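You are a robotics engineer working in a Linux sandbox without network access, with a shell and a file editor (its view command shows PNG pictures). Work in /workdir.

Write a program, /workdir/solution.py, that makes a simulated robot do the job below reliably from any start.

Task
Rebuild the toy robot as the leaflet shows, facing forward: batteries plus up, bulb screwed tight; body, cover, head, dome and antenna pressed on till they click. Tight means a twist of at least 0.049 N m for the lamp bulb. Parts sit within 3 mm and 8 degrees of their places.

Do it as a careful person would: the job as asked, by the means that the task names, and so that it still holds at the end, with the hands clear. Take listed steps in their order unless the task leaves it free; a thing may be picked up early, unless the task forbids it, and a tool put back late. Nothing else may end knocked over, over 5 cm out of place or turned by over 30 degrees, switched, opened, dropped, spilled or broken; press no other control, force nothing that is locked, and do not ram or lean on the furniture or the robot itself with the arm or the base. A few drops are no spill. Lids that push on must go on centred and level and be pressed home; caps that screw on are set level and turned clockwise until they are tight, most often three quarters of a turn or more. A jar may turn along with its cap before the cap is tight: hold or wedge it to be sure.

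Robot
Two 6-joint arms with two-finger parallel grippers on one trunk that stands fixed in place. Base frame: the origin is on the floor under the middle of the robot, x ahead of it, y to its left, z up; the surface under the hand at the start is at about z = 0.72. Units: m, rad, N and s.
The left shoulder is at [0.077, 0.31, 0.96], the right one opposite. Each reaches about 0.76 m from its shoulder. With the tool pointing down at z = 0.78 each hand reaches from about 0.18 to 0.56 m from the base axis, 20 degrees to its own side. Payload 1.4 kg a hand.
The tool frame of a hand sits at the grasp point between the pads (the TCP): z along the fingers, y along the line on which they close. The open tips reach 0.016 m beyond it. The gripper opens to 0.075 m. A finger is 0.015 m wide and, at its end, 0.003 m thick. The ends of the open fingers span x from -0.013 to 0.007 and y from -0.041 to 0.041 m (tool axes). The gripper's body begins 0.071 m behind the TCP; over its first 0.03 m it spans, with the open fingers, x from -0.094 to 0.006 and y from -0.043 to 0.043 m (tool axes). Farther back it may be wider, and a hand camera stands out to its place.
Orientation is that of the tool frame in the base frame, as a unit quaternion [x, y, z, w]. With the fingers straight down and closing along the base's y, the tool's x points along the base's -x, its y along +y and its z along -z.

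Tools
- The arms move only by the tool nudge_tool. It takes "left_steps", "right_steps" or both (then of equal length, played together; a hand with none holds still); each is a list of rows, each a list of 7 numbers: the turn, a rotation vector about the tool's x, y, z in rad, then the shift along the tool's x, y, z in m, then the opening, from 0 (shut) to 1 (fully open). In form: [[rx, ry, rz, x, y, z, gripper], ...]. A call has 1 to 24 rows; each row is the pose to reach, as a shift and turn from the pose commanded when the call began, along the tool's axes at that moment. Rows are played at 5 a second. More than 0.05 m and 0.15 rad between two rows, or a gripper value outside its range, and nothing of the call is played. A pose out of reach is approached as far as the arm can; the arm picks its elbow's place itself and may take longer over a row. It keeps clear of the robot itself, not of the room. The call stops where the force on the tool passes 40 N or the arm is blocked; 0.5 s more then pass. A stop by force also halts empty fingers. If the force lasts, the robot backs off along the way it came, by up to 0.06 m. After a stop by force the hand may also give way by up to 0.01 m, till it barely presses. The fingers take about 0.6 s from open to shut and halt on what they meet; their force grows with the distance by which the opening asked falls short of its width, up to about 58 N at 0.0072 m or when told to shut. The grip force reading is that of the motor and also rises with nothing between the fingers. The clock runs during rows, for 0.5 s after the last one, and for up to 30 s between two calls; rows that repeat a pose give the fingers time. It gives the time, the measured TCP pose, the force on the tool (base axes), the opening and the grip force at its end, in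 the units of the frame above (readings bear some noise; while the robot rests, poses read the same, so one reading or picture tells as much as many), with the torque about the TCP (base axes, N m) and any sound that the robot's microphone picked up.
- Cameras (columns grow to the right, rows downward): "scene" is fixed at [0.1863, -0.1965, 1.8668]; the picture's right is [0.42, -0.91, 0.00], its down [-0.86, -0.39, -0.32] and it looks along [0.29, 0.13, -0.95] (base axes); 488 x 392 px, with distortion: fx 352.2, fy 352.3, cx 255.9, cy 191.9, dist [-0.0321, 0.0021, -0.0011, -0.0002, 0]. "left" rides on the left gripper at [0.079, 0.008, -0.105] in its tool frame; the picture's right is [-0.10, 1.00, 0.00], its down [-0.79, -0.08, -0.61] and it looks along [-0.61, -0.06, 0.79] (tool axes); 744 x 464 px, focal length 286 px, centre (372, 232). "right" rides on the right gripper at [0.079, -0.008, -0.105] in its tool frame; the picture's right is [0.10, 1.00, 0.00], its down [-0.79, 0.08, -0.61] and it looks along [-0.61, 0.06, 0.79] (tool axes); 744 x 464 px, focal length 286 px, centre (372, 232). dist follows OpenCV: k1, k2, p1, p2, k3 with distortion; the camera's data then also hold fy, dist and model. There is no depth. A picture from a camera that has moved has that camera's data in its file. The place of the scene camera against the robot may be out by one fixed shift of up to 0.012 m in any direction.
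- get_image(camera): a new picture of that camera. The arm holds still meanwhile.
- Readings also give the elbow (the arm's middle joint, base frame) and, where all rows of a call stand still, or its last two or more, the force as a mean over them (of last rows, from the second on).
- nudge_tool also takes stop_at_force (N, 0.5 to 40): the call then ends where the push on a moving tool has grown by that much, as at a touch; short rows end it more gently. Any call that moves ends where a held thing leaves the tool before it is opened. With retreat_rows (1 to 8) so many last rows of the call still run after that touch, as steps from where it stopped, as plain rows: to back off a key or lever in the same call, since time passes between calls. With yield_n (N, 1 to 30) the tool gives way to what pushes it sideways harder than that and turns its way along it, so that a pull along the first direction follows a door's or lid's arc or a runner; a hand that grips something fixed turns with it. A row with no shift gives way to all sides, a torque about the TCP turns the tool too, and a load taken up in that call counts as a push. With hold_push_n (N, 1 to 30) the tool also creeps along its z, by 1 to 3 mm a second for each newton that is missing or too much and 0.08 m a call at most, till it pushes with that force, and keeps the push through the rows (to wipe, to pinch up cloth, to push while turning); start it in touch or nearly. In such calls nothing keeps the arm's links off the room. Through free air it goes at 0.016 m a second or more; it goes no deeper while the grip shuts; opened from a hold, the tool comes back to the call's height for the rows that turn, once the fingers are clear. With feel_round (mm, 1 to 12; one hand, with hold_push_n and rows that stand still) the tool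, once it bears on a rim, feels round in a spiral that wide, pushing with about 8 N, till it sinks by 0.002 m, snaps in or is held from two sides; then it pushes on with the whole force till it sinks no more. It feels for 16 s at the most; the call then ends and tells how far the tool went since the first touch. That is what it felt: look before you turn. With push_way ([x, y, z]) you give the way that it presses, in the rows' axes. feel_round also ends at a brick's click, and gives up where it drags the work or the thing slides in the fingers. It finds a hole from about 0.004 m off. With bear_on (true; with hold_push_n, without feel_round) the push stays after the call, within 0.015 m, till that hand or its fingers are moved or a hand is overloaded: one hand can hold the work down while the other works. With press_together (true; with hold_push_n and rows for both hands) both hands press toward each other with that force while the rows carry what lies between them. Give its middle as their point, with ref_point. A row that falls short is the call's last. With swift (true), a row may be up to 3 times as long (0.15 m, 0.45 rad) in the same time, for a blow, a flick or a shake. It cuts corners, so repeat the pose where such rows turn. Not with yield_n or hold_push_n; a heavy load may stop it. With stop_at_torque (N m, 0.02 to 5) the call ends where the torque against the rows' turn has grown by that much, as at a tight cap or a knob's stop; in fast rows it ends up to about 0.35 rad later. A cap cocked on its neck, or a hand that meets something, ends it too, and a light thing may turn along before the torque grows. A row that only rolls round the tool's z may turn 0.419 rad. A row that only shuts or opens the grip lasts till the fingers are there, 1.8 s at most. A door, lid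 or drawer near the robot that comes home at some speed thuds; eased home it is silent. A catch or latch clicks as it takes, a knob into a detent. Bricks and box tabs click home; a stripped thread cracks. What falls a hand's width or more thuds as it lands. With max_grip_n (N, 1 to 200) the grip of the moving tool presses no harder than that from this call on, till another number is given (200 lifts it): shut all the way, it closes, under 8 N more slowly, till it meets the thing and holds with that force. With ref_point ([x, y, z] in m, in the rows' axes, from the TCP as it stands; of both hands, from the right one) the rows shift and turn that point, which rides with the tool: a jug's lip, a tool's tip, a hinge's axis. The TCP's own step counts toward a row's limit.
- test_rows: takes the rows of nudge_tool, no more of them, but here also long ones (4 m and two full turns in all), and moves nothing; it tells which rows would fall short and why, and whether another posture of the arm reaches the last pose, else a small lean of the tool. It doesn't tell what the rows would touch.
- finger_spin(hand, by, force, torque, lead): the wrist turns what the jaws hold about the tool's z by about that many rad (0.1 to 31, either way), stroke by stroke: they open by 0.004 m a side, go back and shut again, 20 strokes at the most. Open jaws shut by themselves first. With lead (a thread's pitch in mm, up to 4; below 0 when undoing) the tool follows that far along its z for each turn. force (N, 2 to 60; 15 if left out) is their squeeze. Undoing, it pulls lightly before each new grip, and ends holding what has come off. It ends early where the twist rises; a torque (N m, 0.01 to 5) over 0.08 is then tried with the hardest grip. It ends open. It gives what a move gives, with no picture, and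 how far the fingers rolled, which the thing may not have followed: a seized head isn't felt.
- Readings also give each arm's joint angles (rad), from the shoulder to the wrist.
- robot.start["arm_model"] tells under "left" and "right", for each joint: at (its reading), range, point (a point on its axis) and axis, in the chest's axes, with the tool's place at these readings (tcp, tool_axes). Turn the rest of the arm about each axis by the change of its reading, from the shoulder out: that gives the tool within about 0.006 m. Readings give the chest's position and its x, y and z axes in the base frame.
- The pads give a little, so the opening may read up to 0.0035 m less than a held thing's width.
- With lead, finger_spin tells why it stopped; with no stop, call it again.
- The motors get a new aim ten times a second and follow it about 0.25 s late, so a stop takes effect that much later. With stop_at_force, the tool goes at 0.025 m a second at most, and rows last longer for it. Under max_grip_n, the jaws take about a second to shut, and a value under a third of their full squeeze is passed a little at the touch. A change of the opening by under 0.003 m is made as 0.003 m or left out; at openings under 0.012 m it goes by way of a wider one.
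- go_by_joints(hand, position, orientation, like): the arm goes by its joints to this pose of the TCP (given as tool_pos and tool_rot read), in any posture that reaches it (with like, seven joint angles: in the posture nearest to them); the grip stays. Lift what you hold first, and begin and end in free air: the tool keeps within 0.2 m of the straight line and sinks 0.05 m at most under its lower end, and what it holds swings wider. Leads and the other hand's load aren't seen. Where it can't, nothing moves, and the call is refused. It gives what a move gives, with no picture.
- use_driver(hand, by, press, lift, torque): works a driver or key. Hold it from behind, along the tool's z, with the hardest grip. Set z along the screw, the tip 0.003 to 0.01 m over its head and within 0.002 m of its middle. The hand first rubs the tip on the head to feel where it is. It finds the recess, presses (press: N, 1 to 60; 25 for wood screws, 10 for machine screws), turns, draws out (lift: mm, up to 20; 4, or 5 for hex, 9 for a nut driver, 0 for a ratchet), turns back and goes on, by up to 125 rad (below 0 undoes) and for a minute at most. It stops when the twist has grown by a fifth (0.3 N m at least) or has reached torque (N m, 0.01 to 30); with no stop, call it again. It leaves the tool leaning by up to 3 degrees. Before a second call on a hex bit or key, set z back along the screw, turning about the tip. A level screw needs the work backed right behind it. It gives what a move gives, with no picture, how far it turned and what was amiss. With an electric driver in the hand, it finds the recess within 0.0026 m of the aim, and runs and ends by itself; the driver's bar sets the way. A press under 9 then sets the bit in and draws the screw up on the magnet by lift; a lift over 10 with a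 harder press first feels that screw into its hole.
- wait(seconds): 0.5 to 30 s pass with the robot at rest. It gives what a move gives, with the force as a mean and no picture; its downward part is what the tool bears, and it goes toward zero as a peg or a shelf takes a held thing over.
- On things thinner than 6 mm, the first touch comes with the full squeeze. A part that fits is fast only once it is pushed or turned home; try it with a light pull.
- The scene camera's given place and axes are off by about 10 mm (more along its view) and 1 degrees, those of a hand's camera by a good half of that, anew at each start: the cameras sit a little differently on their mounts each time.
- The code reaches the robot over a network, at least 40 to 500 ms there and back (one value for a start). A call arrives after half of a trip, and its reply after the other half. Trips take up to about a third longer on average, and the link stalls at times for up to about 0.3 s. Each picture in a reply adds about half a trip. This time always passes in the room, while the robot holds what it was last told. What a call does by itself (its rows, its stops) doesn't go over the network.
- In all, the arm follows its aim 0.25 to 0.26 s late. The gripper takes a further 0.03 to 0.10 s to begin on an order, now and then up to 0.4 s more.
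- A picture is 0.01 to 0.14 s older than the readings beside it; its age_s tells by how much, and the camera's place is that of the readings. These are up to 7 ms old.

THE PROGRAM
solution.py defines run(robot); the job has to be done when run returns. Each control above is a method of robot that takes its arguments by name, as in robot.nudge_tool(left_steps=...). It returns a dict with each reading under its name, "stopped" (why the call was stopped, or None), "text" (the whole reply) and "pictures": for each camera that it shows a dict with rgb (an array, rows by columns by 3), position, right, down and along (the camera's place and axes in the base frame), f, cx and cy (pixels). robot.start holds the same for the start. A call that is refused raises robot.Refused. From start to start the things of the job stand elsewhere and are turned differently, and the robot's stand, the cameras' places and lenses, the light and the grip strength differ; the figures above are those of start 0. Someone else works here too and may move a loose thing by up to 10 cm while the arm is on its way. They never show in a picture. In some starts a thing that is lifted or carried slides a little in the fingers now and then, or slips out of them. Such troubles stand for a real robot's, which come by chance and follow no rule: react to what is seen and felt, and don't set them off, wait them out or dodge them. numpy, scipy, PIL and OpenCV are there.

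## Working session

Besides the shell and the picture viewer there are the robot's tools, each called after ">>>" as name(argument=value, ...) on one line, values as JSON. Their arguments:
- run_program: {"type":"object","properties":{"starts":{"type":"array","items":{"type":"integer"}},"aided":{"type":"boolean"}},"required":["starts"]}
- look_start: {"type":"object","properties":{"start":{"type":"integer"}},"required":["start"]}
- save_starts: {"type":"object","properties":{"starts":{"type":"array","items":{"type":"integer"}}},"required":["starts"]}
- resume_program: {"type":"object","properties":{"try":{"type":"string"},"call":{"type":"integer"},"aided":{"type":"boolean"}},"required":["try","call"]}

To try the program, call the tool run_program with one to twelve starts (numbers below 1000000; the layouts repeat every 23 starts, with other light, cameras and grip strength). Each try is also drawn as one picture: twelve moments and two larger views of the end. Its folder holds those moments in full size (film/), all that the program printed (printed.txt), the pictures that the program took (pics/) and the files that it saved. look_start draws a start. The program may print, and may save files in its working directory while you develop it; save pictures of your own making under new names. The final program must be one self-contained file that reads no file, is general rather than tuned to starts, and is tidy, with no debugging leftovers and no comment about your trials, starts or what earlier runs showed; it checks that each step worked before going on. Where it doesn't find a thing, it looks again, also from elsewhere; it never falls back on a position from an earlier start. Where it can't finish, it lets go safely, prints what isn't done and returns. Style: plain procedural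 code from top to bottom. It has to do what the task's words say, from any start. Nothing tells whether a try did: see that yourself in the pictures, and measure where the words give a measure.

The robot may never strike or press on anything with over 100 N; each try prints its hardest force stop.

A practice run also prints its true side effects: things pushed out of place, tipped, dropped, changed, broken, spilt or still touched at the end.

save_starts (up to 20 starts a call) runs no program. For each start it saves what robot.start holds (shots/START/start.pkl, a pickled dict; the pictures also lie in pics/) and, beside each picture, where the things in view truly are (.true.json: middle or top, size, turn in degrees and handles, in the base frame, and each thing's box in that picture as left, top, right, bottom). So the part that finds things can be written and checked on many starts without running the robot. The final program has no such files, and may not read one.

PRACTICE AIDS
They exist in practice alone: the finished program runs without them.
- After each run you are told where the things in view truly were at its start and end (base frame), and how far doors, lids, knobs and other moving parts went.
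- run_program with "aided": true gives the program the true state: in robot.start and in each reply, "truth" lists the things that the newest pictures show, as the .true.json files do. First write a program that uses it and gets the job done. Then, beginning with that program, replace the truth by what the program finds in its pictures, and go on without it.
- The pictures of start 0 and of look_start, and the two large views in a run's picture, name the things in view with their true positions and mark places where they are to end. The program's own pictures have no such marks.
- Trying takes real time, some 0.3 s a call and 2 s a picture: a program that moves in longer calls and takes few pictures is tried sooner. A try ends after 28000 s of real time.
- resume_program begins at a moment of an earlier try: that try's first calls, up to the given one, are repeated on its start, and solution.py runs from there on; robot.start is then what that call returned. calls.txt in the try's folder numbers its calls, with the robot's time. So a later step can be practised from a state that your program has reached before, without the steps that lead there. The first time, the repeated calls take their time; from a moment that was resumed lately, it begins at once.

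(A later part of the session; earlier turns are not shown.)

```bash
cd /workdir && cat src/a_geometry.py src/b_shapes.py
```

```text
"""Rebuilds the toy robot from its leaflet with two soft arms and their hand cameras.

The parts are found by fitting their shapes to the pictures. One filter holds their places together with the
errors of the arms and cameras. Each part is picked up, regripped on the table if need be, lined up over its
seat under both cameras, put in and checked.
"""
import contextlib
import functools
import itertools

import cv2
import numpy as np
from scipy.optimize import lsq_linear
from scipy.sparse.csgraph import dijkstra
from scipy.spatial import ConvexHull
from scipy.spatial.distance import cdist
from scipy.spatial.transform import Rotation

MM, DEG = 0.001, np.pi / 180
TABLE = 0.72
SIDE = {'left': 1.0, 'right': -1.0}
OTHER = {'left': 'right', 'right': 'left'}


# ---------------------------------------------------------------- Poses (4 x 4) and twists (turn, then shift)

def unit(v):
    return v / (np.linalg.norm(v, axis=-1, keepdims=True) + 1e-12)


def shift(v):
    v = np.asarray(v, float)
    T = np.tile(np.eye(4), v.shape[:-1] + (1, 1))
    T[..., :3, 3] = v
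    return T


def rise(height):
    return shift(np.multiply.outer(height, [0, 0, 1.0]))


def turn(axis, angle):
    T = np.tile(np.eye(4), np.shape(angle) + (1, 1))
    i, j = (axis + 1) % 3, (axis + 2) % 3
    T[..., i, i] = T[..., j, j] = np.cos(angle)
    T[..., j, i] = np.sin(angle)
    T[..., i, j] = -T[..., j, i]
    return T


def pose(R, p):
    T = shift(p)
    T[..., :3, :3] = R[..., :3, :3]
    return T


def inv(T):
    R = np.swapaxes(T[..., :3, :3], -1, -2)
    return pose(R, -(R @ T[..., :3, 3:])[..., 0])


def apply(T, points):
    return points @ T[:3, :3].T + T[:3, 3]


def skew(v):
    return np.array([[0, -v[2], v[1]], [v[2], 0, -v[0]], [-v[1], v[0], 0]])


def twist(d):
    return pose(cv2.Rodrigues(np.array(d[:3], float))[0], d[3:])


def untwist(T):
    R = T[:3, :3]
    sine = np.array([R[2, 1] - R[1, 2], R[0, 2] - R[2, 0], R[1, 0] - R[0, 1]]) / 2
    return np.r_[sine if np.trace(R) > 2.9999 else cv2.Rodrigues(R.copy())[0][:, 0], T[:3, 3]]


def angle_of(T):
    return np.arccos(np.clip((T[..., 0, 0] + T[..., 1, 1] + T[..., 2, 2] - 1) / 2, -1, 1))


def adjoint(T):
    A = np.zeros((6, 6))
    A[:3, :3] = A[3:, 3:] = T[:3, :3]
    A[3:, :3] = skew(T[:3, 3]) @ T[:3, :3]
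    return A


def spread(degrees, millimetres):
    """The covariance of a twist."""
    return np.diag(np.r_[np.ones(3) * degrees * DEG, np.ones(3) * millimetres * MM] ** 2)


def spread_about(T, point, degrees, millimetres):
    """The same for a body at T that turns about one of its points, with the figures given along the room's axes."""
    A = adjoint(pose(T[:3, :3].T, point))
    return A @ spread(degrees, millimetres) @ A.T


# ---------------------------------------------------------------- The arms' joints

LINKS = [((0, 0, 0), 2, 1, 0), ((0.02, 0, 0), 1, 1, 0), ((0, 0, 0.264), 1, 1, -90), ((0.245, 0, 0.06), 1, 1, -90),
         ((0, 0, -0.074), 0, -1, 0), ((0, 0, 0), 2, -1, 0)]  # offset, axis, sense, degrees at a reading of nought
DOWN = np.diag([-1.0, 1, -1, 1])
WRIST_TO_TOOL = np.array([0.044, 0, 0.1663])
TIPS, TIPS_END = np.array([(-1, 0, 12), (-0.6, 0, 15)]) * MM
LOWEST = np.array([-2.4, -1.536, 0.5, -1.536, -1.536, -2.059])
HIGHEST = np.array([2.4, 2.059, 3.054, 1.536, 1.536, 2.059])


def shoulder(hand):
    return np.array([0.06, 0.3 * SIDE[hand], 0.96])


def link_poses(hand, q):
    """The poses of the six links and of the tool, for joint angles of shape (..., 6)."""
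    frames = [shift(shoulder(hand))]
    for i, (offset, axis, sense, nought) in enumerate(LINKS):
        frames.append(frames[-1] @ shift(offset) @ turn(axis, sense * q[..., i] + nought * DEG))
    return frames[1:] + [frames[-1] @ DOWN @ shift(WRIST_TO_TOOL)]


def forward(hand, q):
    return link_poses(hand, q)[6]


def jacobian(hand, q):
    """The twist of the tool, in its own axes, for each joint's turn."""
    frames = link_poses(hand, q)
    back = inv(frames[6])
    return np.array([sense * adjoint(back @ F)[:, axis] for F, (_, axis, sense, _) in zip(frames, LINKS)]).T


def backward(hand, T):
    """The joint angles for tool poses. Out of reach, the elbow comes out straight, which is beyond its range."""
    upper, fore, kink, wrist = 0.264, np.hypot(0.245, 0.06), np.arctan2(0.06, 0.245), 0.074
    x, y, z = np.moveaxis(T[..., :3, 3] - T[..., :3, :3] @ WRIST_TO_TOOL - shoulder(hand), -1, 0)
    swing = np.arctan2(y, x)
    R = turn(2, -swing) @ T
    pitch = np.arctan2(-R[..., 0, 2], -R[..., 2, 2])
    side = -np.arcsin(np.clip(R[..., 1, 2], -1, 1))
    R = turn(0, side) @ turn(1, -pitch) @ R
    out, up = np.hypot(x, y) - 0.02 + wrist * np.sin(pitch), z + wrist * np.cos(pitch)
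    cosine = (out ** 2 + up ** 2 - upper ** 2 - fore ** 2) / (2 * upper * fore)
    bend = np.arccos(np.clip(cosine, -1, 1))
    lean = np.arctan2(out, up) - np.arctan2(fore * np.sin(bend), upper + fore * np.cos(bend))
    return np.stack([swing, lean, bend + kink, pitch + np.pi - lean - bend - kink, side, np.arctan2(R[..., 0, 1], R[..., 1, 1])], -1)


def leeway(q):
    """How far (rad) the joints keep from their ends; below 0 is out of reach."""
    return np.minimum(q - LOWEST, HIGHEST - q).min(-1)


def own_weight(q, weights=((14, 1, (0, 0, 0.17)), (12, 2, (0.16, 0, 0.05)), (4, 4, (0, 0, 0)), (7, 5, (0, 0, -0.07)))):
    """About the torque (N m) on each joint from the arm's weight, or from given weights (N, link, place on it)."""
    frames, torque = link_poses('left', q), np.zeros(q.shape)
    for weight, link, middle in weights:
        point = (frames[link] @ np.r_[middle, 1])[..., :3]
        for i in range(1, min(link, 5) + 1):
            axis, arm = LINKS[i][2] * frames[i][..., :3, LINKS[i][1]], point - frames[i][..., :3, 3]
            torque[..., i] += weight * (axis[..., 1] * arm[..., 0] - axis[..., 0] * arm[..., 1])
    return torque


def read_joints(hand, reply):
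    """The joint angles of a reply, sharpened by its finer reading of the tool's position."""
    a, s = reply[hand + '_joint angles'], -SIDE[hand]
    q = np.array([s * a[0], a[1], a[3], a[4], s * (a[5] - np.pi / 2), s * a[6]])
    J = jacobian(hand, q)[3:]
    miss = apply(inv(forward(hand, q)), np.array(reply[hand + '_tool_pos']))
    return q + J.T @ np.linalg.solve(J @ J.T + 0.003 * np.eye(3), miss)


# ---------------------------------------------------------------- Shapes, made of convex pieces (sizes in mm)

COLOURS = ['any', 'grey', 'dark', 'red', 'teal', 'orange', 'yellow', 'green', 'cream', 'steel', 'glass', 'stripe']
BOTH = (-1, 1)


def solid(points, colour, **more):
    return dict(points=np.array(points, float) * MM, colour=colour, **more)


def block(x, y, z, colour, rounded=0.0, bevel=None, **more):
    """A box given by its spans, with rounded edges, or with a bevel (width, height) at its top or, below 0, its foot."""
    low, high = np.sort([x, y, z], 1).T.astype(float)
    signs = np.array(list(itertools.product(BOTH, repeat=3)))
    points = (low + high) / 2 + signs * ((high - low) / 2 - rounded)
    if rounded:
        ways = unit(np.array([w for w in itertools.product((0, 1, 2.5), repeat=3) if max(w) == 2.5]))
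        points = (points[:, None] + rounded * signs[:, None] * ways).reshape(-1, 3)
    if bevel:
        end = signs[:, 2] * bevel[1] > 0
        points = np.vstack([points[~end], points[end] - [0, 0, bevel[1]], points[end] - signs[end] * [bevel[0], bevel[0], 0]])
    return solid(points, colour, smooth=rounded > 0, **more)


def lathe(profile, colour, at=(0, 0, 0), axis=2, **more):
    """A turned piece from pairs of radius and height."""
    n = 32 if max(r for r, _ in profile) > 10 else 20
    a = np.arange(n) * 2 * np.pi / n
    ring = np.c_[np.cos(a), np.sin(a)] * (1 + 3.3 / n ** 2)
    points = np.vstack([np.c_[r * ring, np.full(n, h)] for r, h in profile])
    return solid(np.roll(points, axis + 1, 1) + at, colour, round=axis == 2, **more)


def rod(radius, low, high, colour, **more):
    return lathe([(radius, low), (radius, high)], colour, **more)


def mark(axis, side, at, size, colour):
    """Paint, or the mouth of a hole, on a face: a rectangle (two sizes) or a disc (a radius)."""
    a = np.arange(20) * np.pi / 10
    flat = np.array([(-1, -1), (1, -1), (1, 1), (-1, 1)]) * size / 2 if np.ndim(size) else size * np.c_[np.cos(a), np.sin(a)]
    return dict(ring=(np.insert(flat, axis, 0, 1) + at) * MM, normal=np.eye(3)[axis] * side, colour=colour)


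def part_pieces():
    """The pieces of each kind of thing. The origin is under its middle, and its front is toward -y."""
    base = [block((-39.7, 39.7), (-49.5, 49.5), (6.2, 30.2), 'teal', 3.3)]
    leg = [block((-13, 13), (-15, 15), (0, 50), 'grey')]
    body = [block((-39, 39), (-18, 26.2), (0, 70), 'red'), block((-39, 39), (-26.4, -18), (0, 22.4), 'red'),
            mark(1, 1, (0, 26.2, 42), (30, 20), 'any') | dict(faint=True), mark(1, -1, (0, -26.9, 10.8), (72.3, 8.5), 'yellow')]
    cover = [block((-38.9, 38.9), (-26.2, 26.2), (0, 20), 'teal'), block((-6, 6), (-6, 6), (20, 30), 'steel', bevel=(1.4, 2.4))]
    cover += [mark(1, -1, (x, -26.8, 8.5), 3.7, 'yellow') for x in (-14.1, 0, 14.1)]
    head = [block((-25.1, 25.1), (-22, 22), (0, 40), 'grey'), rod(16.2, 40, 43, 'red', hollow=True), mark(2, 1, (0, 0, 43), 12.6, 'grey'),
            mark(2, 1, (0, 0, 40), (8.6, 8.6), 'any'), mark(2, -1, (0, 0, 0), (12.5, 12.5), 'any'), mark(1, -1, (0, -22, 11.1), (24.6, 7.9), 'any')]
    panel = [block((-24.4, 24.4), (-2, 2), (0, 61), 'cream', bevel=(1.2, -1.7)), mark(1, -1, (0, -2, 19.8), (34.6, 5.6), 'any')]
    for s in BOTH:
        base += [block((s * 39.8, s * 59.7), (-57.8, 57.8), (0, 26.9), 'dark', 7), block((s * 16, s * 24), (-4, 4), (30.2, 94), 'steel', bevel=(1.3, 2.1)),
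                 mark(1, -1, (s * 24, -50.5, 17.8), 6.3, 'yellow')] + [mark(0, s, (s * 60, y, 13.6), 9, 'steel') for y in (-40, -13.3, 13.3, 40)]
        leg += [mark(2, s, (0, 0, 25 + s * 25), (8.5, 8.5), 'any')]
        for z in (17, 25, 33):
            leg += [mark(1, s, (0, s * 15, z), (26, 2.7), 'stripe')] + [mark(0, s, (s * 13, y, z), (7, 2.7), 'stripe') for y in (-11.5, 11.5)]
        body += [block((s * 25.4, s * 39), (-26.4, -18), (22.4, 70), 'red'), block((s * 21.1, s * 25.4), (-26.4, -23.2), (22.4, 70), 'red'),
                 block((s * 30.1, s * 35.6), (-18.5, 18.5), (70, 75), 'grey', bevel=(1.2, 2)),
                 mark(2, 1, (s * 18, 5.3, 70), (15.3, 15.3), 'any'), mark(2, -1, (s * 20, 0, 0), (8.5, 8.5), 'any')]
        cover += [block((s * 38.9, s * 63), (-12, 12), (2.9, 20), 'teal'), mark(2, 1, (s * 51.1, 0, 20), (8.4, 8.4), 'any')]
        head += [rod(6.6, s * 25.1, s * 28, 'red', at=(0, 0, 21.7), axis=0), mark(1, -1, (s * 9.3, -22, 26.5), 6.4, 'yellow')]
        panel += [mark(1, -1, (s * 8.9, -2, 36.2), 7, 'grey')]
    arm = [block((-9, 31), (-9, 9), (64, 76), 'grey', 3.4), rod(7.5, 19, 64, 'grey', at=(22.3, 0, 0)), block((17.2, 27), (-13, 13), (0, 17.5), 'red'),
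           block((-4, 4), (-4, 4), (48, 64), 'grey', bevel=(1, -1.4))]
    arm += [rod(7.8, z, z + 2.7, 'stripe', at=(22.3, 0, 0), hollow=True) for z in (29.1, 36.3, 43.6)]
    ball = np.linspace(0.2, np.pi - 0.2, 9)
    foam = block((-100, 100), (-95, 95), (0, 16), 'grey')
    return dict(
        base=base, leg=leg, body=body, cover=cover, head=head, panel=panel, arm=arm,
        battery=[rod(7.1, 0, 34.4, 'green'), rod(7.1, 34.4, 47.8, 'steel'), rod(2.6, 47.8, 49, 'steel')],
        bulb=[rod(3.9, 0, 7.6, 'any'), lathe([(5.7, 7.6), (7.3, 12.1), (7.3, 23.8), (4, 29)], 'orange')],
        dome=[lathe([(19.8, 0), (19.8, 24.4), (15.8, 30)], 'glass', smooth=True), rod(6.8, 30, 39, 'red')]
        + [mark(2, -1, (0, 0, 0), radius, 'glass') for radius in (16.7, 19.7)],
        antenna=[rod(2.1, 0, 8, 'steel'), rod(5.8, 8, 19, 'steel'), rod(1.8, 19, 37, 'steel'), lathe(list(zip(6 * np.sin(ball), 42 - 6 * np.cos(ball))), 'red')],
        tray=[foam] + [mark(2, 1, (x, -65, 16), (16, 16), 'any') for x in (-70, -20)],
        rack=[foam] + [block((x - 11, x + 11), (54, 76), (16, 85), 'grey') for x in (-75, 30)],
        shop=[block((40, 470), (174, 300), (0, 40), 'any'), block((40, 470), (195, 330), (40, 260), 'any'), block((315, 480), (-80, 100), (0, 55), 'any')])


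# Cuts through a finger from its tip back: z, then x, inner y and outer y on the camera's side and on the far side.
FINGER = np.array([(15, 5.8, 0.1, 3, -7.1, 0.1, 3), (-9.5, 5, 1.75, 7.45, -29, 0.9, 5.45), (-51, 5.3, 4.3, 24.5, -58, 2.2, 18.5),
                   (-70, 6, 4.3, 25, -94, 2.2, 20)])


def finger_pieces(opening, count=3):
    cuts = [[(x, y, z) for x, inner, outer in np.reshape(sides, (2, 3)) for y in (inner, outer)] for z, *sides in FINGER]
    return [solid((np.array(a + b) + [0, opening / 2, 0]) * [1, s, 1], 'dark', smooth=True) for s in BOTH for a, b in zip(cuts[:count], cuts[1:])]


def points_along(a, b, step):
    n = max(1, round(np.linalg.norm(b - a) / step))
    return a + (b - a) * ((np.arange(n) + 0.5) / n)[:, None], np.linalg.norm(b - a) / n / step


def hull_of(piece):
    """The piece's hull, its distinct planes, and the plane of each of the hull's triangles."""
    hull = ConvexHull(piece['points'])
    _, first, face = np.unique(np.round(hull.equations * [1, 1, 1, 20], 4) + 0.0, axis=0, return_index=True, return_inverse=True)
    return hull, hull.equations[first], face.ravel()


def screens_of(pieces):
    """What hides the view: planes and corners of the pieces, and balls round them."""
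    pieces = [p for p in pieces if 'points' in p and not p.get('hollow')]
    middles = np.array([p['points'].mean(0) for p in pieces])
    return dict(planes=[hull_of(p)[1] for p in pieces], corners=[p['points'] for p in pieces], middles=middles,
                radii=np.array([np.linalg.norm(p['points'] - m, axis=1).max() for p, m in zip(pieces, middles)]))


def prism_of(piece):
    """The upright box or cylinder round a piece: middle, half sizes and the radius by which its plan is grown."""
    low, high = piece['points'].min(0), piece['points'].max(0)
    radius = (high - low)[0] / 2 * bool(piece.get('round'))
    return np.r_[(low + high) / 2, (high - low) / 2 - [radius, radius, 0], radius]


def buried(screens, points, depth):
    return np.any([(points @ planes[:, :3].T + planes[:, 3]).max(1) < -depth for planes in screens['planes']], 0)


def without_seams(edges, pieces):
    """Leaves out the edge points at which a face goes on flush in another of the pieces."""
    left, right, over = (buried(screens_of(pieces), edges[:, :3] + 0.1 * MM * (a * edges[:, 6:9] + b * edges[:, 9:12]), 0) for a, b in ((1, -1), (-1, 1), (1, 1)))
    return edges[over | ~(left | right) | (edges[:, 12] == 0)]


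def build(pieces, step=2 * MM, grain=3 * MM):
    """A model: edge points (place, way, the two faces' normals, sharp, weight) and skin points (place, normal, colour)."""
    chance = np.random.default_rng(0)
    solids, marks = [p for p in pieces if 'points' in p], [p for p in pieces if 'ring' in p]
    edges, skin = [], []
    for piece in solids:
        (hull, planes, face), own = hull_of(piece), []
        for i, corners in enumerate(hull.simplices):
            normal = planes[face[i], :3]
            for k, j in enumerate(hull.neighbors[i]):
                next_normal = planes[face[j], :3]
                if j > i and normal @ next_normal < 0.9995:
                    a, b = hull.points[np.delete(corners, k)]
                    points, weight = points_along(a, b, step)
                    sharp = normal @ next_normal < 0.75 and not piece.get('smooth')
                    own += [[*p, *unit(b - a), *normal, *next_normal, sharp, weight] for p in points]
            a, b, c = hull.points[corners]
            count = int(np.linalg.norm(skew(b - a) @ (c - a)) / 2 / grain ** 2 + chance.random())
            skin += [[*p, *normal, COLOURS.index(piece['colour'])] for p in chance.dirichlet([1, 1, 1], count) @ hull.points[corners]]
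        edges += list(without_seams(np.array(own), [p for p in solids if p['colour'] == piece['colour'] and not p.get('hollow')] + [piece | dict(hollow=False)]))
    skin = np.array(skin)
    for piece in marks:
        ring, normal = piece['ring'], piece['normal']
        for a, b in zip(ring, np.roll(ring, -1, 0)):
            points, weight = points_along(a, b, step)
            edges += [[*p, *unit(b - a), *normal, *normal, True, weight] for p in points if not piece.get('faint')]
        inward = np.cross(np.roll(ring, -1, 0) - ring, normal)
        inward *= np.sign(inward[0] @ (ring.mean(0) - ring[0]))
        on = (np.abs((skin[:, :3] - ring[0]) @ normal) < 1.1 * MM) & (skin[:, 3:6] @ normal > 0.9)
        skin[on & (skin[:, :3] @ inward.T > (ring * inward).sum(1)).all(1), 6] = COLOURS.index(piece['colour'])
    edges, screens = np.array(edges, float), screens_of(pieces)
    skin = skin[~buried(screens, skin[:, :3] + 0.4 * MM * skin[:, 3:6], 0)]
    corners = np.vstack([piece['points'] for piece in solids])
    corners = corners[ConvexHull(corners).vertices]
    middle = (corners.min(0) + corners.max(0)) / 2
    return dict(edges=edges[~buried(screens, edges[:, :3], 0.15 * MM)], skin=chance.permutation(skin), screens=screens, corners=corners,
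                prisms=np.array([prism_of(piece) for piece in solids]), middle=middle, radius=np.linalg.norm(corners - middle, axis=1).max())


@functools.cache
def model_of(kind):
    return build(part_pieces()[kind], *dict(tray=(4 * MM, 8 * MM), rack=(4 * MM, 8 * MM), shop=(0.1, 0.05)).get(kind, ()))


@functools.cache
def gripper_screens(opening):
    body = [block((-94, 6), (-50, 50), (-92, -60), 'dark'), block((-93, -58), (-60, 60), (-66, -52), 'dark'), rod(34, -200, -92, 'dark', at=(-44, 0, 0))]
    return screens_of(finger_pieces(opening) + body)


def finger_model(opening):
    """The fingers' outline as the hand's own camera sees it."""
    model = build(finger_pieces(opening, 2))
    x, z = model['edges'][:, 0] / MM, model['edges'][:, 2] / MM
    return model | dict(edges=model['edges'][(z > -50) & (x > -40) & (np.abs(z - FINGER[1, 0]) > 0.01)])
```

```bash
cd /workdir && cat src/c_vision.py src/d_world.py
```

```text
# ---------------------------------------------------------------- Fitting a shape to a picture

WOOD_TINT = np.array([0.19, -0.42])
MARGIN = 40


def chroma(rgb):
    level = np.log(rgb + np.float32(6))
    return level[..., 0] - level[..., 1], level[..., 2] - level[..., 1]


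def ramp(x, nought, one):
    return np.clip((x - nought) / (one - nought), 0, 1)


def wood_balance(rgb):
    """The gains that give the table top its usual tint and brightness, or None if too little of it shows."""
    pixels = cv2.blur(rgb, (5, 5))[::5, ::5].reshape(-1, 3).astype(np.float32)
    u, v = chroma(pixels)
    wood = pixels[(u > 0.04) & (u < 0.42) & (v < -0.2) & (v > -0.8) & (pixels[:, 1] > 50)]
    if len(wood) < 0.08 * len(pixels):
        return None
    wood = wood[wood[:, 1] > np.percentile(wood[:, 1], 40)]
    red, blue = np.exp(WOOD_TINT - np.median(chroma(wood), 1))
    return np.array([red, 1, blue]) * 145 / np.median(wood[:, 1])


def colour_maps(image):
    """For each colour's name, how well each pixel agrees with it (0 to 255)."""
    u, v = chroma(image)
    light = np.maximum(np.maximum(image[..., 0], image[..., 1]), image[..., 2])
    cool = v - 0.55 * np.minimum(u, 0)
    around = cv2.morphologyEx(light, cv2.MORPH_CLOSE, np.ones((11, 11), np.uint8))
    plain = ramp(np.abs(u), 0.65, 0.35)
    maps = dict(
        any=plain, steel=0.85 * plain * ramp(v, -0.9, -0.6),
        grey=plain * ramp(u, 0.2, 0.12) * ramp(cool, -0.34, -0.22) * ramp(light, 15, 40),
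        dark=ramp(light, 85, 55) * ramp(np.abs(u), 0.9, 0.5),
        stripe=plain * ramp(light / (around + 1), 0.8, 0.6) * ramp(around, 40, 60) * ramp(cool, -0.45, -0.25),
        red=ramp(u, 0.35, 0.6) * ramp(v, -0.85, -0.5),
        teal=ramp(u, -0.35, -0.7) * ramp(v, -0.6, -0.35),
        orange=ramp(u, 0.2, 0.35) * ramp(v, -0.7, -1.0),
        yellow=ramp(u, 0.6, 0.4) * ramp(u, -0.65, -0.35) * ramp(v, -0.3, -0.6),
        green=ramp(u, 0, -0.22) * ramp(v, -0.28, -0.45),
        cream=ramp(u, 0.175, 0.13) * ramp(u, -0.3, -0.1) * ramp(v, -0.18, -0.3),
        glass=plain * ramp(u, 0.13, 0.05) * ramp(cool, -0.38, -0.26))
    return np.stack([(255 * maps[name]).astype(np.uint8) for name in COLOURS])


def make_view(picture, gain):
    soft = cv2.GaussianBlur(picture['rgb'].astype(np.float32) * np.float32(gain), (0, 0), 0.6)
    level = np.sqrt(cv2.GaussianBlur(soft, (0, 0), 2.0) / 110 + 0.12)
    gx, gy = (cv2.Scharr(soft, -1, *order, scale=1 / 32) / level for order in ((1, 0), (0, 1)))
    grain = max(1.6, 2.2 * float(np.percentile(np.linalg.norm(gx[::3, ::3], axis=2), 35)))
    return dict(gx=gx, gy=gy, grain=grain, colours=colour_maps(soft), f=picture['f'],
                centre=np.array([picture['cx'], picture['cy']]) - 0.5, size=np.array(soft.shape[1::-1]))


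def project(view, points):
    return view['centre'] + view['f'] * points[..., :2] / np.maximum(points[..., 2:], 0.01)


def hidden(screens, eye, points, grow):
    """Which points lie behind the screens as seen from the eye, all in the screens' frame."""
    out = np.zeros(len(points), bool)
    far = np.linalg.norm(points - eye, axis=1)
    rays, to = (points - eye) / far[:, None], screens['middles'] - eye
    along = to @ rays.T
    close = ((to * to).sum(1)[:, None] - along ** 2 < (screens['radii'][:, None] + grow) ** 2) & (along - screens['radii'][:, None] < far)
    for k in np.flatnonzero(close.any(1)):
        near, planes = np.flatnonzero(close[k] & ~out), screens['planes'][k]
        slope = rays[near] @ planes[:, :3].T + 1e-12
        t = -(planes[:, :3] @ eye + planes[:, 3] + 0.12 * MM - grow) / slope
        out[near] = np.where(slope < 0, t, 0).max(1) < np.minimum(np.where(slope >= 0, t, 9).min(1), far[near] - 0.3 * MM)
    return out


def in_sight(view, model, T, points, others):
    """Which points of a model at T (in the camera's frame) show. The others are (screens, the camera's pose among them, margin)."""
    points = apply(T, points)
    pixels = project(view, points)
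    seen = (points[:, 2] > 0.02) & (pixels > 3).all(1) & (pixels < view['size'] - 4).all(1)
    for screens, camera, grow in [(model['screens'], inv(T), 0.0), *others]:
        seen[seen] = ~hidden(screens, camera[:3, 3], apply(camera, points[seen]), grow)
    return seen


def outline(view, model, T, others=()):
    """The edge points that show: their places in the model, their normals in the picture and their weights."""
    edges = model['edges']
    rays = unit(inv(T)[:3, 3] - edges[:, :3])
    a, b = (rays * edges[:, 6:9]).sum(1), (rays * edges[:, 9:12]).sum(1)
    crease = (np.maximum(a, b) > 0.12) & ((a + b > 0.3) | (a * b < 0))
    keep = np.flatnonzero(np.where(edges[:, 12] > 0, crease, a * b < 0))
    keep = keep[in_sight(view, model, T, edges[keep, :3], others)]
    edges, rays = edges[keep], rays[keep]
    across, outward = np.cross(edges[:, 3:6], rays), edges[:, 6:9] + edges[:, 9:12]
    normals = np.where(edges[:, 12:13] > 0, across, outward - rays * (outward * rays).sum(1)[:, None]) @ T[:3, :3].T
    nearness = np.minimum(1, 0.16 / apply(T, edges[:, :3])[:, 2])
    return edges[:, :3], unit(normals[:, :2]), edges[:, 13] * np.linalg.norm(across, axis=1) * nearness


def skin_points(view, model, T, others, most):
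    """The skin points that show, their colours and their weights; a rare colour counts for more."""
    skin = model['skin']
    facing = (unit(inv(T)[:3, 3] - skin[:, :3]) * skin[:, 3:6]).sum(1)
    keep = np.flatnonzero((facing > 0.2) & (skin[:, 6] > 0))[:most]
    keep = keep[in_sight(view, model, T, skin[keep, :3], others)]
    colour = skin[keep, 6].astype(int)
    return skin[keep, :3], colour, facing[keep] / np.sqrt(np.bincount(colour, minlength=1)[colour] + 4)


def colour_share(view, model, T, others=()):
    points, colour, weight = skin_points(view, model, T, others, 500)
    u, v = np.round(project(view, apply(T, points))).astype(int).T
    return view['colours'][colour, v, u] @ weight / 255 / (weight.sum() + 0.05)


def edge_strength(view, across, along):
    power = np.einsum('...i,...i', across, across) - 2 * np.einsum('...i,...i', along, along)
    slope = np.maximum(np.sqrt(np.maximum(power, 0)) - 0.7 * view['grain'], 0)
    return slope / (slope + 2 * view['grain'])


def scan(view, pixels, normals, reach):
    """The four strongest edges of the picture along each normal: their offsets in pixels and their strengths."""
    steps = np.arange(-reach, reach + 0.1, 0.5)
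    line = pixels[:, None] + steps[:, None] * normals[:, None]
    lines = [(line + aside * normals[:, None, ::-1] * [1, -1]).astype(np.float32) for aside in (-1.2, 0, 1.2)]
    gx, gy = (sum(cv2.remap(view[name], at, None, cv2.INTER_CUBIC) for at in lines) / 3 for name in ('gx', 'gy'))
    nx, ny = normals.T.astype(np.float32)[:, :, None, None]
    across, along = gx * nx + gy * ny, gx * ny - gy * nx
    slope = np.linalg.norm(across, axis=2)
    before, here, after = slope[:, :-2], slope[:, 1:-1], slope[:, 2:]
    strength = edge_strength(view, across, along)[:, 1:-1] * ((here > before) & (here >= after))
    strength *= np.minimum(1, 2.5 * here / (cv2.dilate(slope, np.ones((1, 11), np.uint8))[:, 1:-1] + 1e-6)) ** 2
    offset = steps[1:-1] + 0.25 * (before - after) / np.minimum(before - 2 * here + after, -1e-6)
    best = np.argsort(-strength, 1)[:, :4]
    strength = np.take_along_axis(strength, best, 1)
    return np.where(strength > 0, np.take_along_axis(offset, best, 1), 99), strength


def fit(view, model, T, prior, others=(), expected=None, widths=(2.5, 1.4, 0.8)):
    """Moves a model from T till its edges lie on the picture's, held back by the prior covariance round the expected pose.

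    Gives the pose, what the picture alone tells about it (information and pull), how much of the model shows,
    and the shares of its edges and colours that agree.
    """
    expected, firm = T if expected is None else expected, np.linalg.inv(prior)
    for width in widths:
        points, normals, weight = outline(view, model, T, others)
        if len(points) < 5:
            return dict(pose=T, shown=0.0, edges=0.0, colours=0.0, score=0.0)
        placed = apply(T, points)
        push = view['f'] / placed[:, 2:] * np.c_[normals, -(normals * placed[:, :2]).sum(1) / placed[:, 2]] @ T[:3, :3]
        J = np.c_[np.cross(points, push), push]
        offset, strength = scan(view, project(view, placed), normals, 2.5 * width + 1.5)
        back, step = firm @ untwist(inv(T) @ expected), np.zeros(6)
        for sigma in np.array([1, 1, 0.85, 0.7, 0.7]) * width:
            likely = strength * np.exp(-0.5 * ((offset - (J @ step)[:, None]) / sigma) ** 2)
            total = likely.sum(1) + 1e-9
            trust = weight * total / (total + 0.15) * 0.5 / sigma ** 2
            information, pull = J.T @ (J * trust[:, None]), J.T @ (trust * (likely * offset).sum(1) / total)
            step = np.linalg.solve(firm + information, back + pull)
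        T = T @ twist(step)
    hit = (np.minimum(1, 2.2 * strength) * np.exp(-0.5 * ((offset - (J @ step)[:, None]) / 0.8) ** 2)).max(1)
    edges, colours = hit @ weight / (weight.sum() + 2), colour_share(view, model, T, others)
    return dict(pose=T, information=information, pull=pull - information @ step, shown=weight.sum(), edges=edges, colours=colours,
                score=0.65 * edges + 0.35 * colours)


def coarse_maps(view):
    """Half-size maps of the edges in eight directions and of the colours, widened so that near misses still count."""
    if 'coarse' not in view:
        maps = []
        for c, s in np.float32([(np.cos(a), np.sin(a)) for a in np.arange(8) * np.pi / 8]):
            strength = edge_strength(view, view['gx'] * c + view['gy'] * s, view['gx'] * s - view['gy'] * c)
            strength = cv2.GaussianBlur(cv2.dilate(strength, np.ones((3, 3), np.uint8)), (0, 0), 1.0)
            maps.append((strength - 0.5 * cv2.blur(strength, (15, 15)))[::2, ::2])
        maps += [cv2.GaussianBlur(m, (0, 0), 0.8)[::2, ::2] / np.float32(255) for m in view['colours']]
        view['coarse'] = np.pad(np.stack(maps), ((0, 0), (MARGIN, MARGIN), (MARGIN, MARGIN)))
    return view['coarse']


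def slide(view, model, T, reach, others=(), peaks=1):
    """Slides a model over the picture by up to so many pixels; gives the best pairs of score and pose."""
    points, normals, weight = outline(view, model, T, others)
    if len(points) < 8:
        return []
    skin, colour, share = skin_points(view, model, T, others, 160)
    few = slice(None, None, len(points) // 220 + 1)
    layers = np.r_[np.round(np.arctan2(normals[few, 1], normals[few, 0]) * 8 / np.pi).astype(int) % 8, 8 + colour]
    weights = np.float32(np.r_[1.3 * weight[few] / (weight[few].sum() + 3), 0.5 * share / (share.sum() + 0.1)])
    half = min(MARGIN - 1, int(reach / 2))
    u, v = np.round(project(view, apply(T, np.vstack([points[few], skin]))) / 2).astype(int).T + MARGIN - half
    windows = np.lib.stride_tricks.sliding_window_view(coarse_maps(view), (2 * half + 1,) * 2, (1, 2))
    score = np.tensordot(weights, windows[layers, v, u], 1)
    tops = np.argwhere(score >= cv2.dilate(score, np.ones((5, 5), np.uint8)))
    scale = 2 * apply(T, model['middle'])[2] / view['f']
    return [(score[i, j], shift([(j - half) * scale, (i - half) * scale, 0]) @ T) for i, j in tops[np.argsort(-score[tuple(tops.T)])[:peaks]]]


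# ---------------------------------------------------------------- One Kalman filter for the things and the arms' errors

PARTS = ['base', 'leg 1', 'leg 2', 'body', 'battery 1', 'battery 2', 'panel', 'cover', 'arm 1', 'arm 2', 'head', 'bulb', 'dome', 'antenna']
FOAMS = ['rack', 'tray']
BLOCKS = ['stand'] + [f'{hand} {what}' for hand in SIDE for what in ('shoulder', 'camera', 'offset', 'sag', 'drift')] + FOAMS + PARTS
SPAN = {name: slice(6 * i, 6 * i + 6) for i, name in enumerate(BLOCKS)}
SIZE = 6 * len(BLOCKS)
DRIFT = np.array([1.2, 1.2, 1.5, 3, 3, 3]) * 1e-3

now = {}     # the robot, its last reply and the filter's covariance
arms = {}    # for each hand: its joints as read and as aimed, its jaws, its camera's colour gains
frames = {}  # for each thing, camera and shoulder: what it is on, and its pose there
errors = {}  # for each hand: its joints' offsets, their sag under the arm's weight, and the rest, which drifts


def kind_of(name):
    return name.split()[0]


def shape(name):
    return model_of(kind_of(name))


def known():
    return [name for name in FOAMS + PARTS if name in frames]


def riding(parent):
    """The things that a hand or a thing carries."""
    return [name for name in known() if frames[name]['on'] == parent]


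def enter(name, parent, T, covariance):
    frames.setdefault(name, dict(best=0, fumbles=0)).update(on=parent, pose=T, misses=0, trust=0, resting=False)
    now['P'][SPAN[name]] = now['P'][:, SPAN[name]] = 0
    loosen(name, covariance)


def loosen(name, covariance):
    now['P'][SPAN[name], SPAN[name]] += covariance


def begin(robot):
    now.clear()
    now.update(robot=robot, reply=robot.start, P=np.zeros((SIZE, SIZE)), clicks=0, failed=[], trying=[])
    frames.clear()
    enter('stand', 'room', np.eye(4), spread_about(np.eye(4), [0, 0, 0.9], [0.5, 0.8, 0.3], [6, 4, 4]))
    for hand in SIDE:
        q, picture = read_joints(hand, robot.start), robot.start['pictures'][hand]
        arms[hand] = dict(q=q, aim=q, opening=75 * MM, width=75 * MM, gain=np.ones(3), bias=np.zeros(6), drag=np.zeros((2, 6)))
        axes, _, more = np.linalg.svd(np.array([picture['right'], picture['down'], picture['along']]).T)
        enter(hand + ' shoulder', 'stand', np.eye(4), spread_about(np.eye(4), shoulder(hand), 0.3, 2))
        enter(hand + ' camera', hand, inv(forward(hand, q)) @ pose(axes @ more, picture['position']), spread(0.6, 5))
        for what, sigma in dict(offset=np.array([1, 1, 1, 3, 3, 3]) * DEG, sag=np.array([0, 2, 2, 5, 5, 5]) * 1e-3, drift=DRIFT).items():
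            errors[f'{hand} {what}'] = np.zeros(6)
            loosen(f'{hand} {what}', np.diag(sigma ** 2))


def take_in(reply):
    """Notes a reply's readings. The farther an arm has gone, the less is left of what was known of its drift."""
    now.update(reply=reply, clicks=now['clicks'] + ('snap' in reply['text'] or 'click' in reply['text']))
    for hand, arm in arms.items():
        q, drift = read_joints(hand, reply), hand + ' drift'
        kept = np.exp(-np.linalg.norm(q - arm['q']) / 0.3)
        errors[drift] *= kept
        now['P'][SPAN[drift]] *= kept
        now['P'][:, SPAN[drift]] *= kept
        loosen(drift, np.diag((1 - kept ** 2) * DRIFT ** 2))
        arm.update(q=q, width=reply[hand + '_gripper_width'])


def joint_error(hand, q):
    return errors[hand + ' offset'] + errors[hand + ' sag'] * own_weight(q) + errors[hand + ' drift']


def step_up(name):
    """What a hand, camera or thing is on, and its pose there."""
    if name in SIDE:
        return name + ' shoulder', forward(name, arms[name]['q'] + joint_error(name, arms[name]['q']))
    return frames[name]['on'], frames[name]['pose']


def where(name):
    if name == 'room':
        return np.eye(4)
    parent, T = step_up(name)
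    return where(parent) @ T


def middle_of(name):
    return apply(where(name), shape(name)['middle'])


def sway(name):
    """The twist of a hand, camera or thing, in its own axes, for each number in the filter."""
    J = np.zeros((6, SIZE))
    if name == 'room':
        return J
    if name in SIDE:
        q = arms[name]['q']
        J[:, SPAN[name + ' offset']] = J[:, SPAN[name + ' drift']] = jacobian(name, q + joint_error(name, q))
        J[:, SPAN[name + ' sag']] = J[:, SPAN[name + ' offset']] * own_weight(q)
    else:
        J[:, SPAN[name]] = np.eye(6)
    parent, T = step_up(name)
    return J + adjoint(inv(T)) @ sway(parent)


def relative(frame, name):
    """The pose of a thing in a frame, and its sway there."""
    T = inv(where(frame)) @ where(name)
    return T, sway(name) - adjoint(inv(T)) @ sway(frame)


def learn(J, information, pull):
    PJ = now['P'] @ J.T
    gain = PJ @ np.linalg.inv(np.eye(len(J)) + information @ J @ PJ)
    P = now['P'] - gain @ information @ PJ.T
    now['P'], change = (P + P.T) / 2, gain @ pull
    for name, frame in frames.items():
        frame['pose'] = frame['pose'] @ twist(change[SPAN[name]])
    for name in errors:
        errors[name] += change[SPAN[name]]


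def assume(frame, name, wanted, point, degrees, millimetres):
    """Tells the filter that a thing has this pose in a frame, within so much about and along the frame's axes at one of its points."""
    T, J = relative(frame, name)
    A = adjoint(inv(pose(wanted[:3, :3].T, point)))
    firm = np.linalg.inv(spread(degrees, millimetres))
    learn(A @ J, firm, firm @ A @ untwist(inv(T) @ wanted))


def move_onto(parent, name):
    """From now on the thing goes with this parent."""
    T, J = relative(parent, name)
    F = np.eye(SIZE)
    F[SPAN[name]] = J
    now['P'] = F @ now['P'] @ F.T
    frames[name].update(on=parent, pose=T)


def disturb(name, degrees, millimetres):
    """The thing may have moved by so much about and along the room's axes."""
    loosen(name, spread_about(where(name), shape(name)['middle'], degrees, millimetres))


def play_in_jaws(name, degrees, millimetres):
    """The covariance of a held thing that may have slid by so much between the pads."""
    A = adjoint(inv(frames[name]['pose']) @ shift(TIPS))
    return A @ spread(degrees * np.array([0.25, 1, 0.25]), millimetres * np.array([1, 0.08, 1])) @ A.T


def relabel(name, S):
    """Turns the thing's own frame."""
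    F = np.eye(SIZE)
    F[SPAN[name], SPAN[name]] = adjoint(inv(S))
    now['P'] = F @ now['P'] @ F.T
    frames[name]['pose'] = frames[name]['pose'] @ S


def tool_at(hand, q):
    return where(hand + ' shoulder') @ forward(hand, q + joint_error(hand, q))


def joints_for(hand, T):
    """The joint readings at which the tool truly has these poses."""
    q = backward(hand, inv(where(hand + ' shoulder')) @ T)
    return q - joint_error(hand, q)
```

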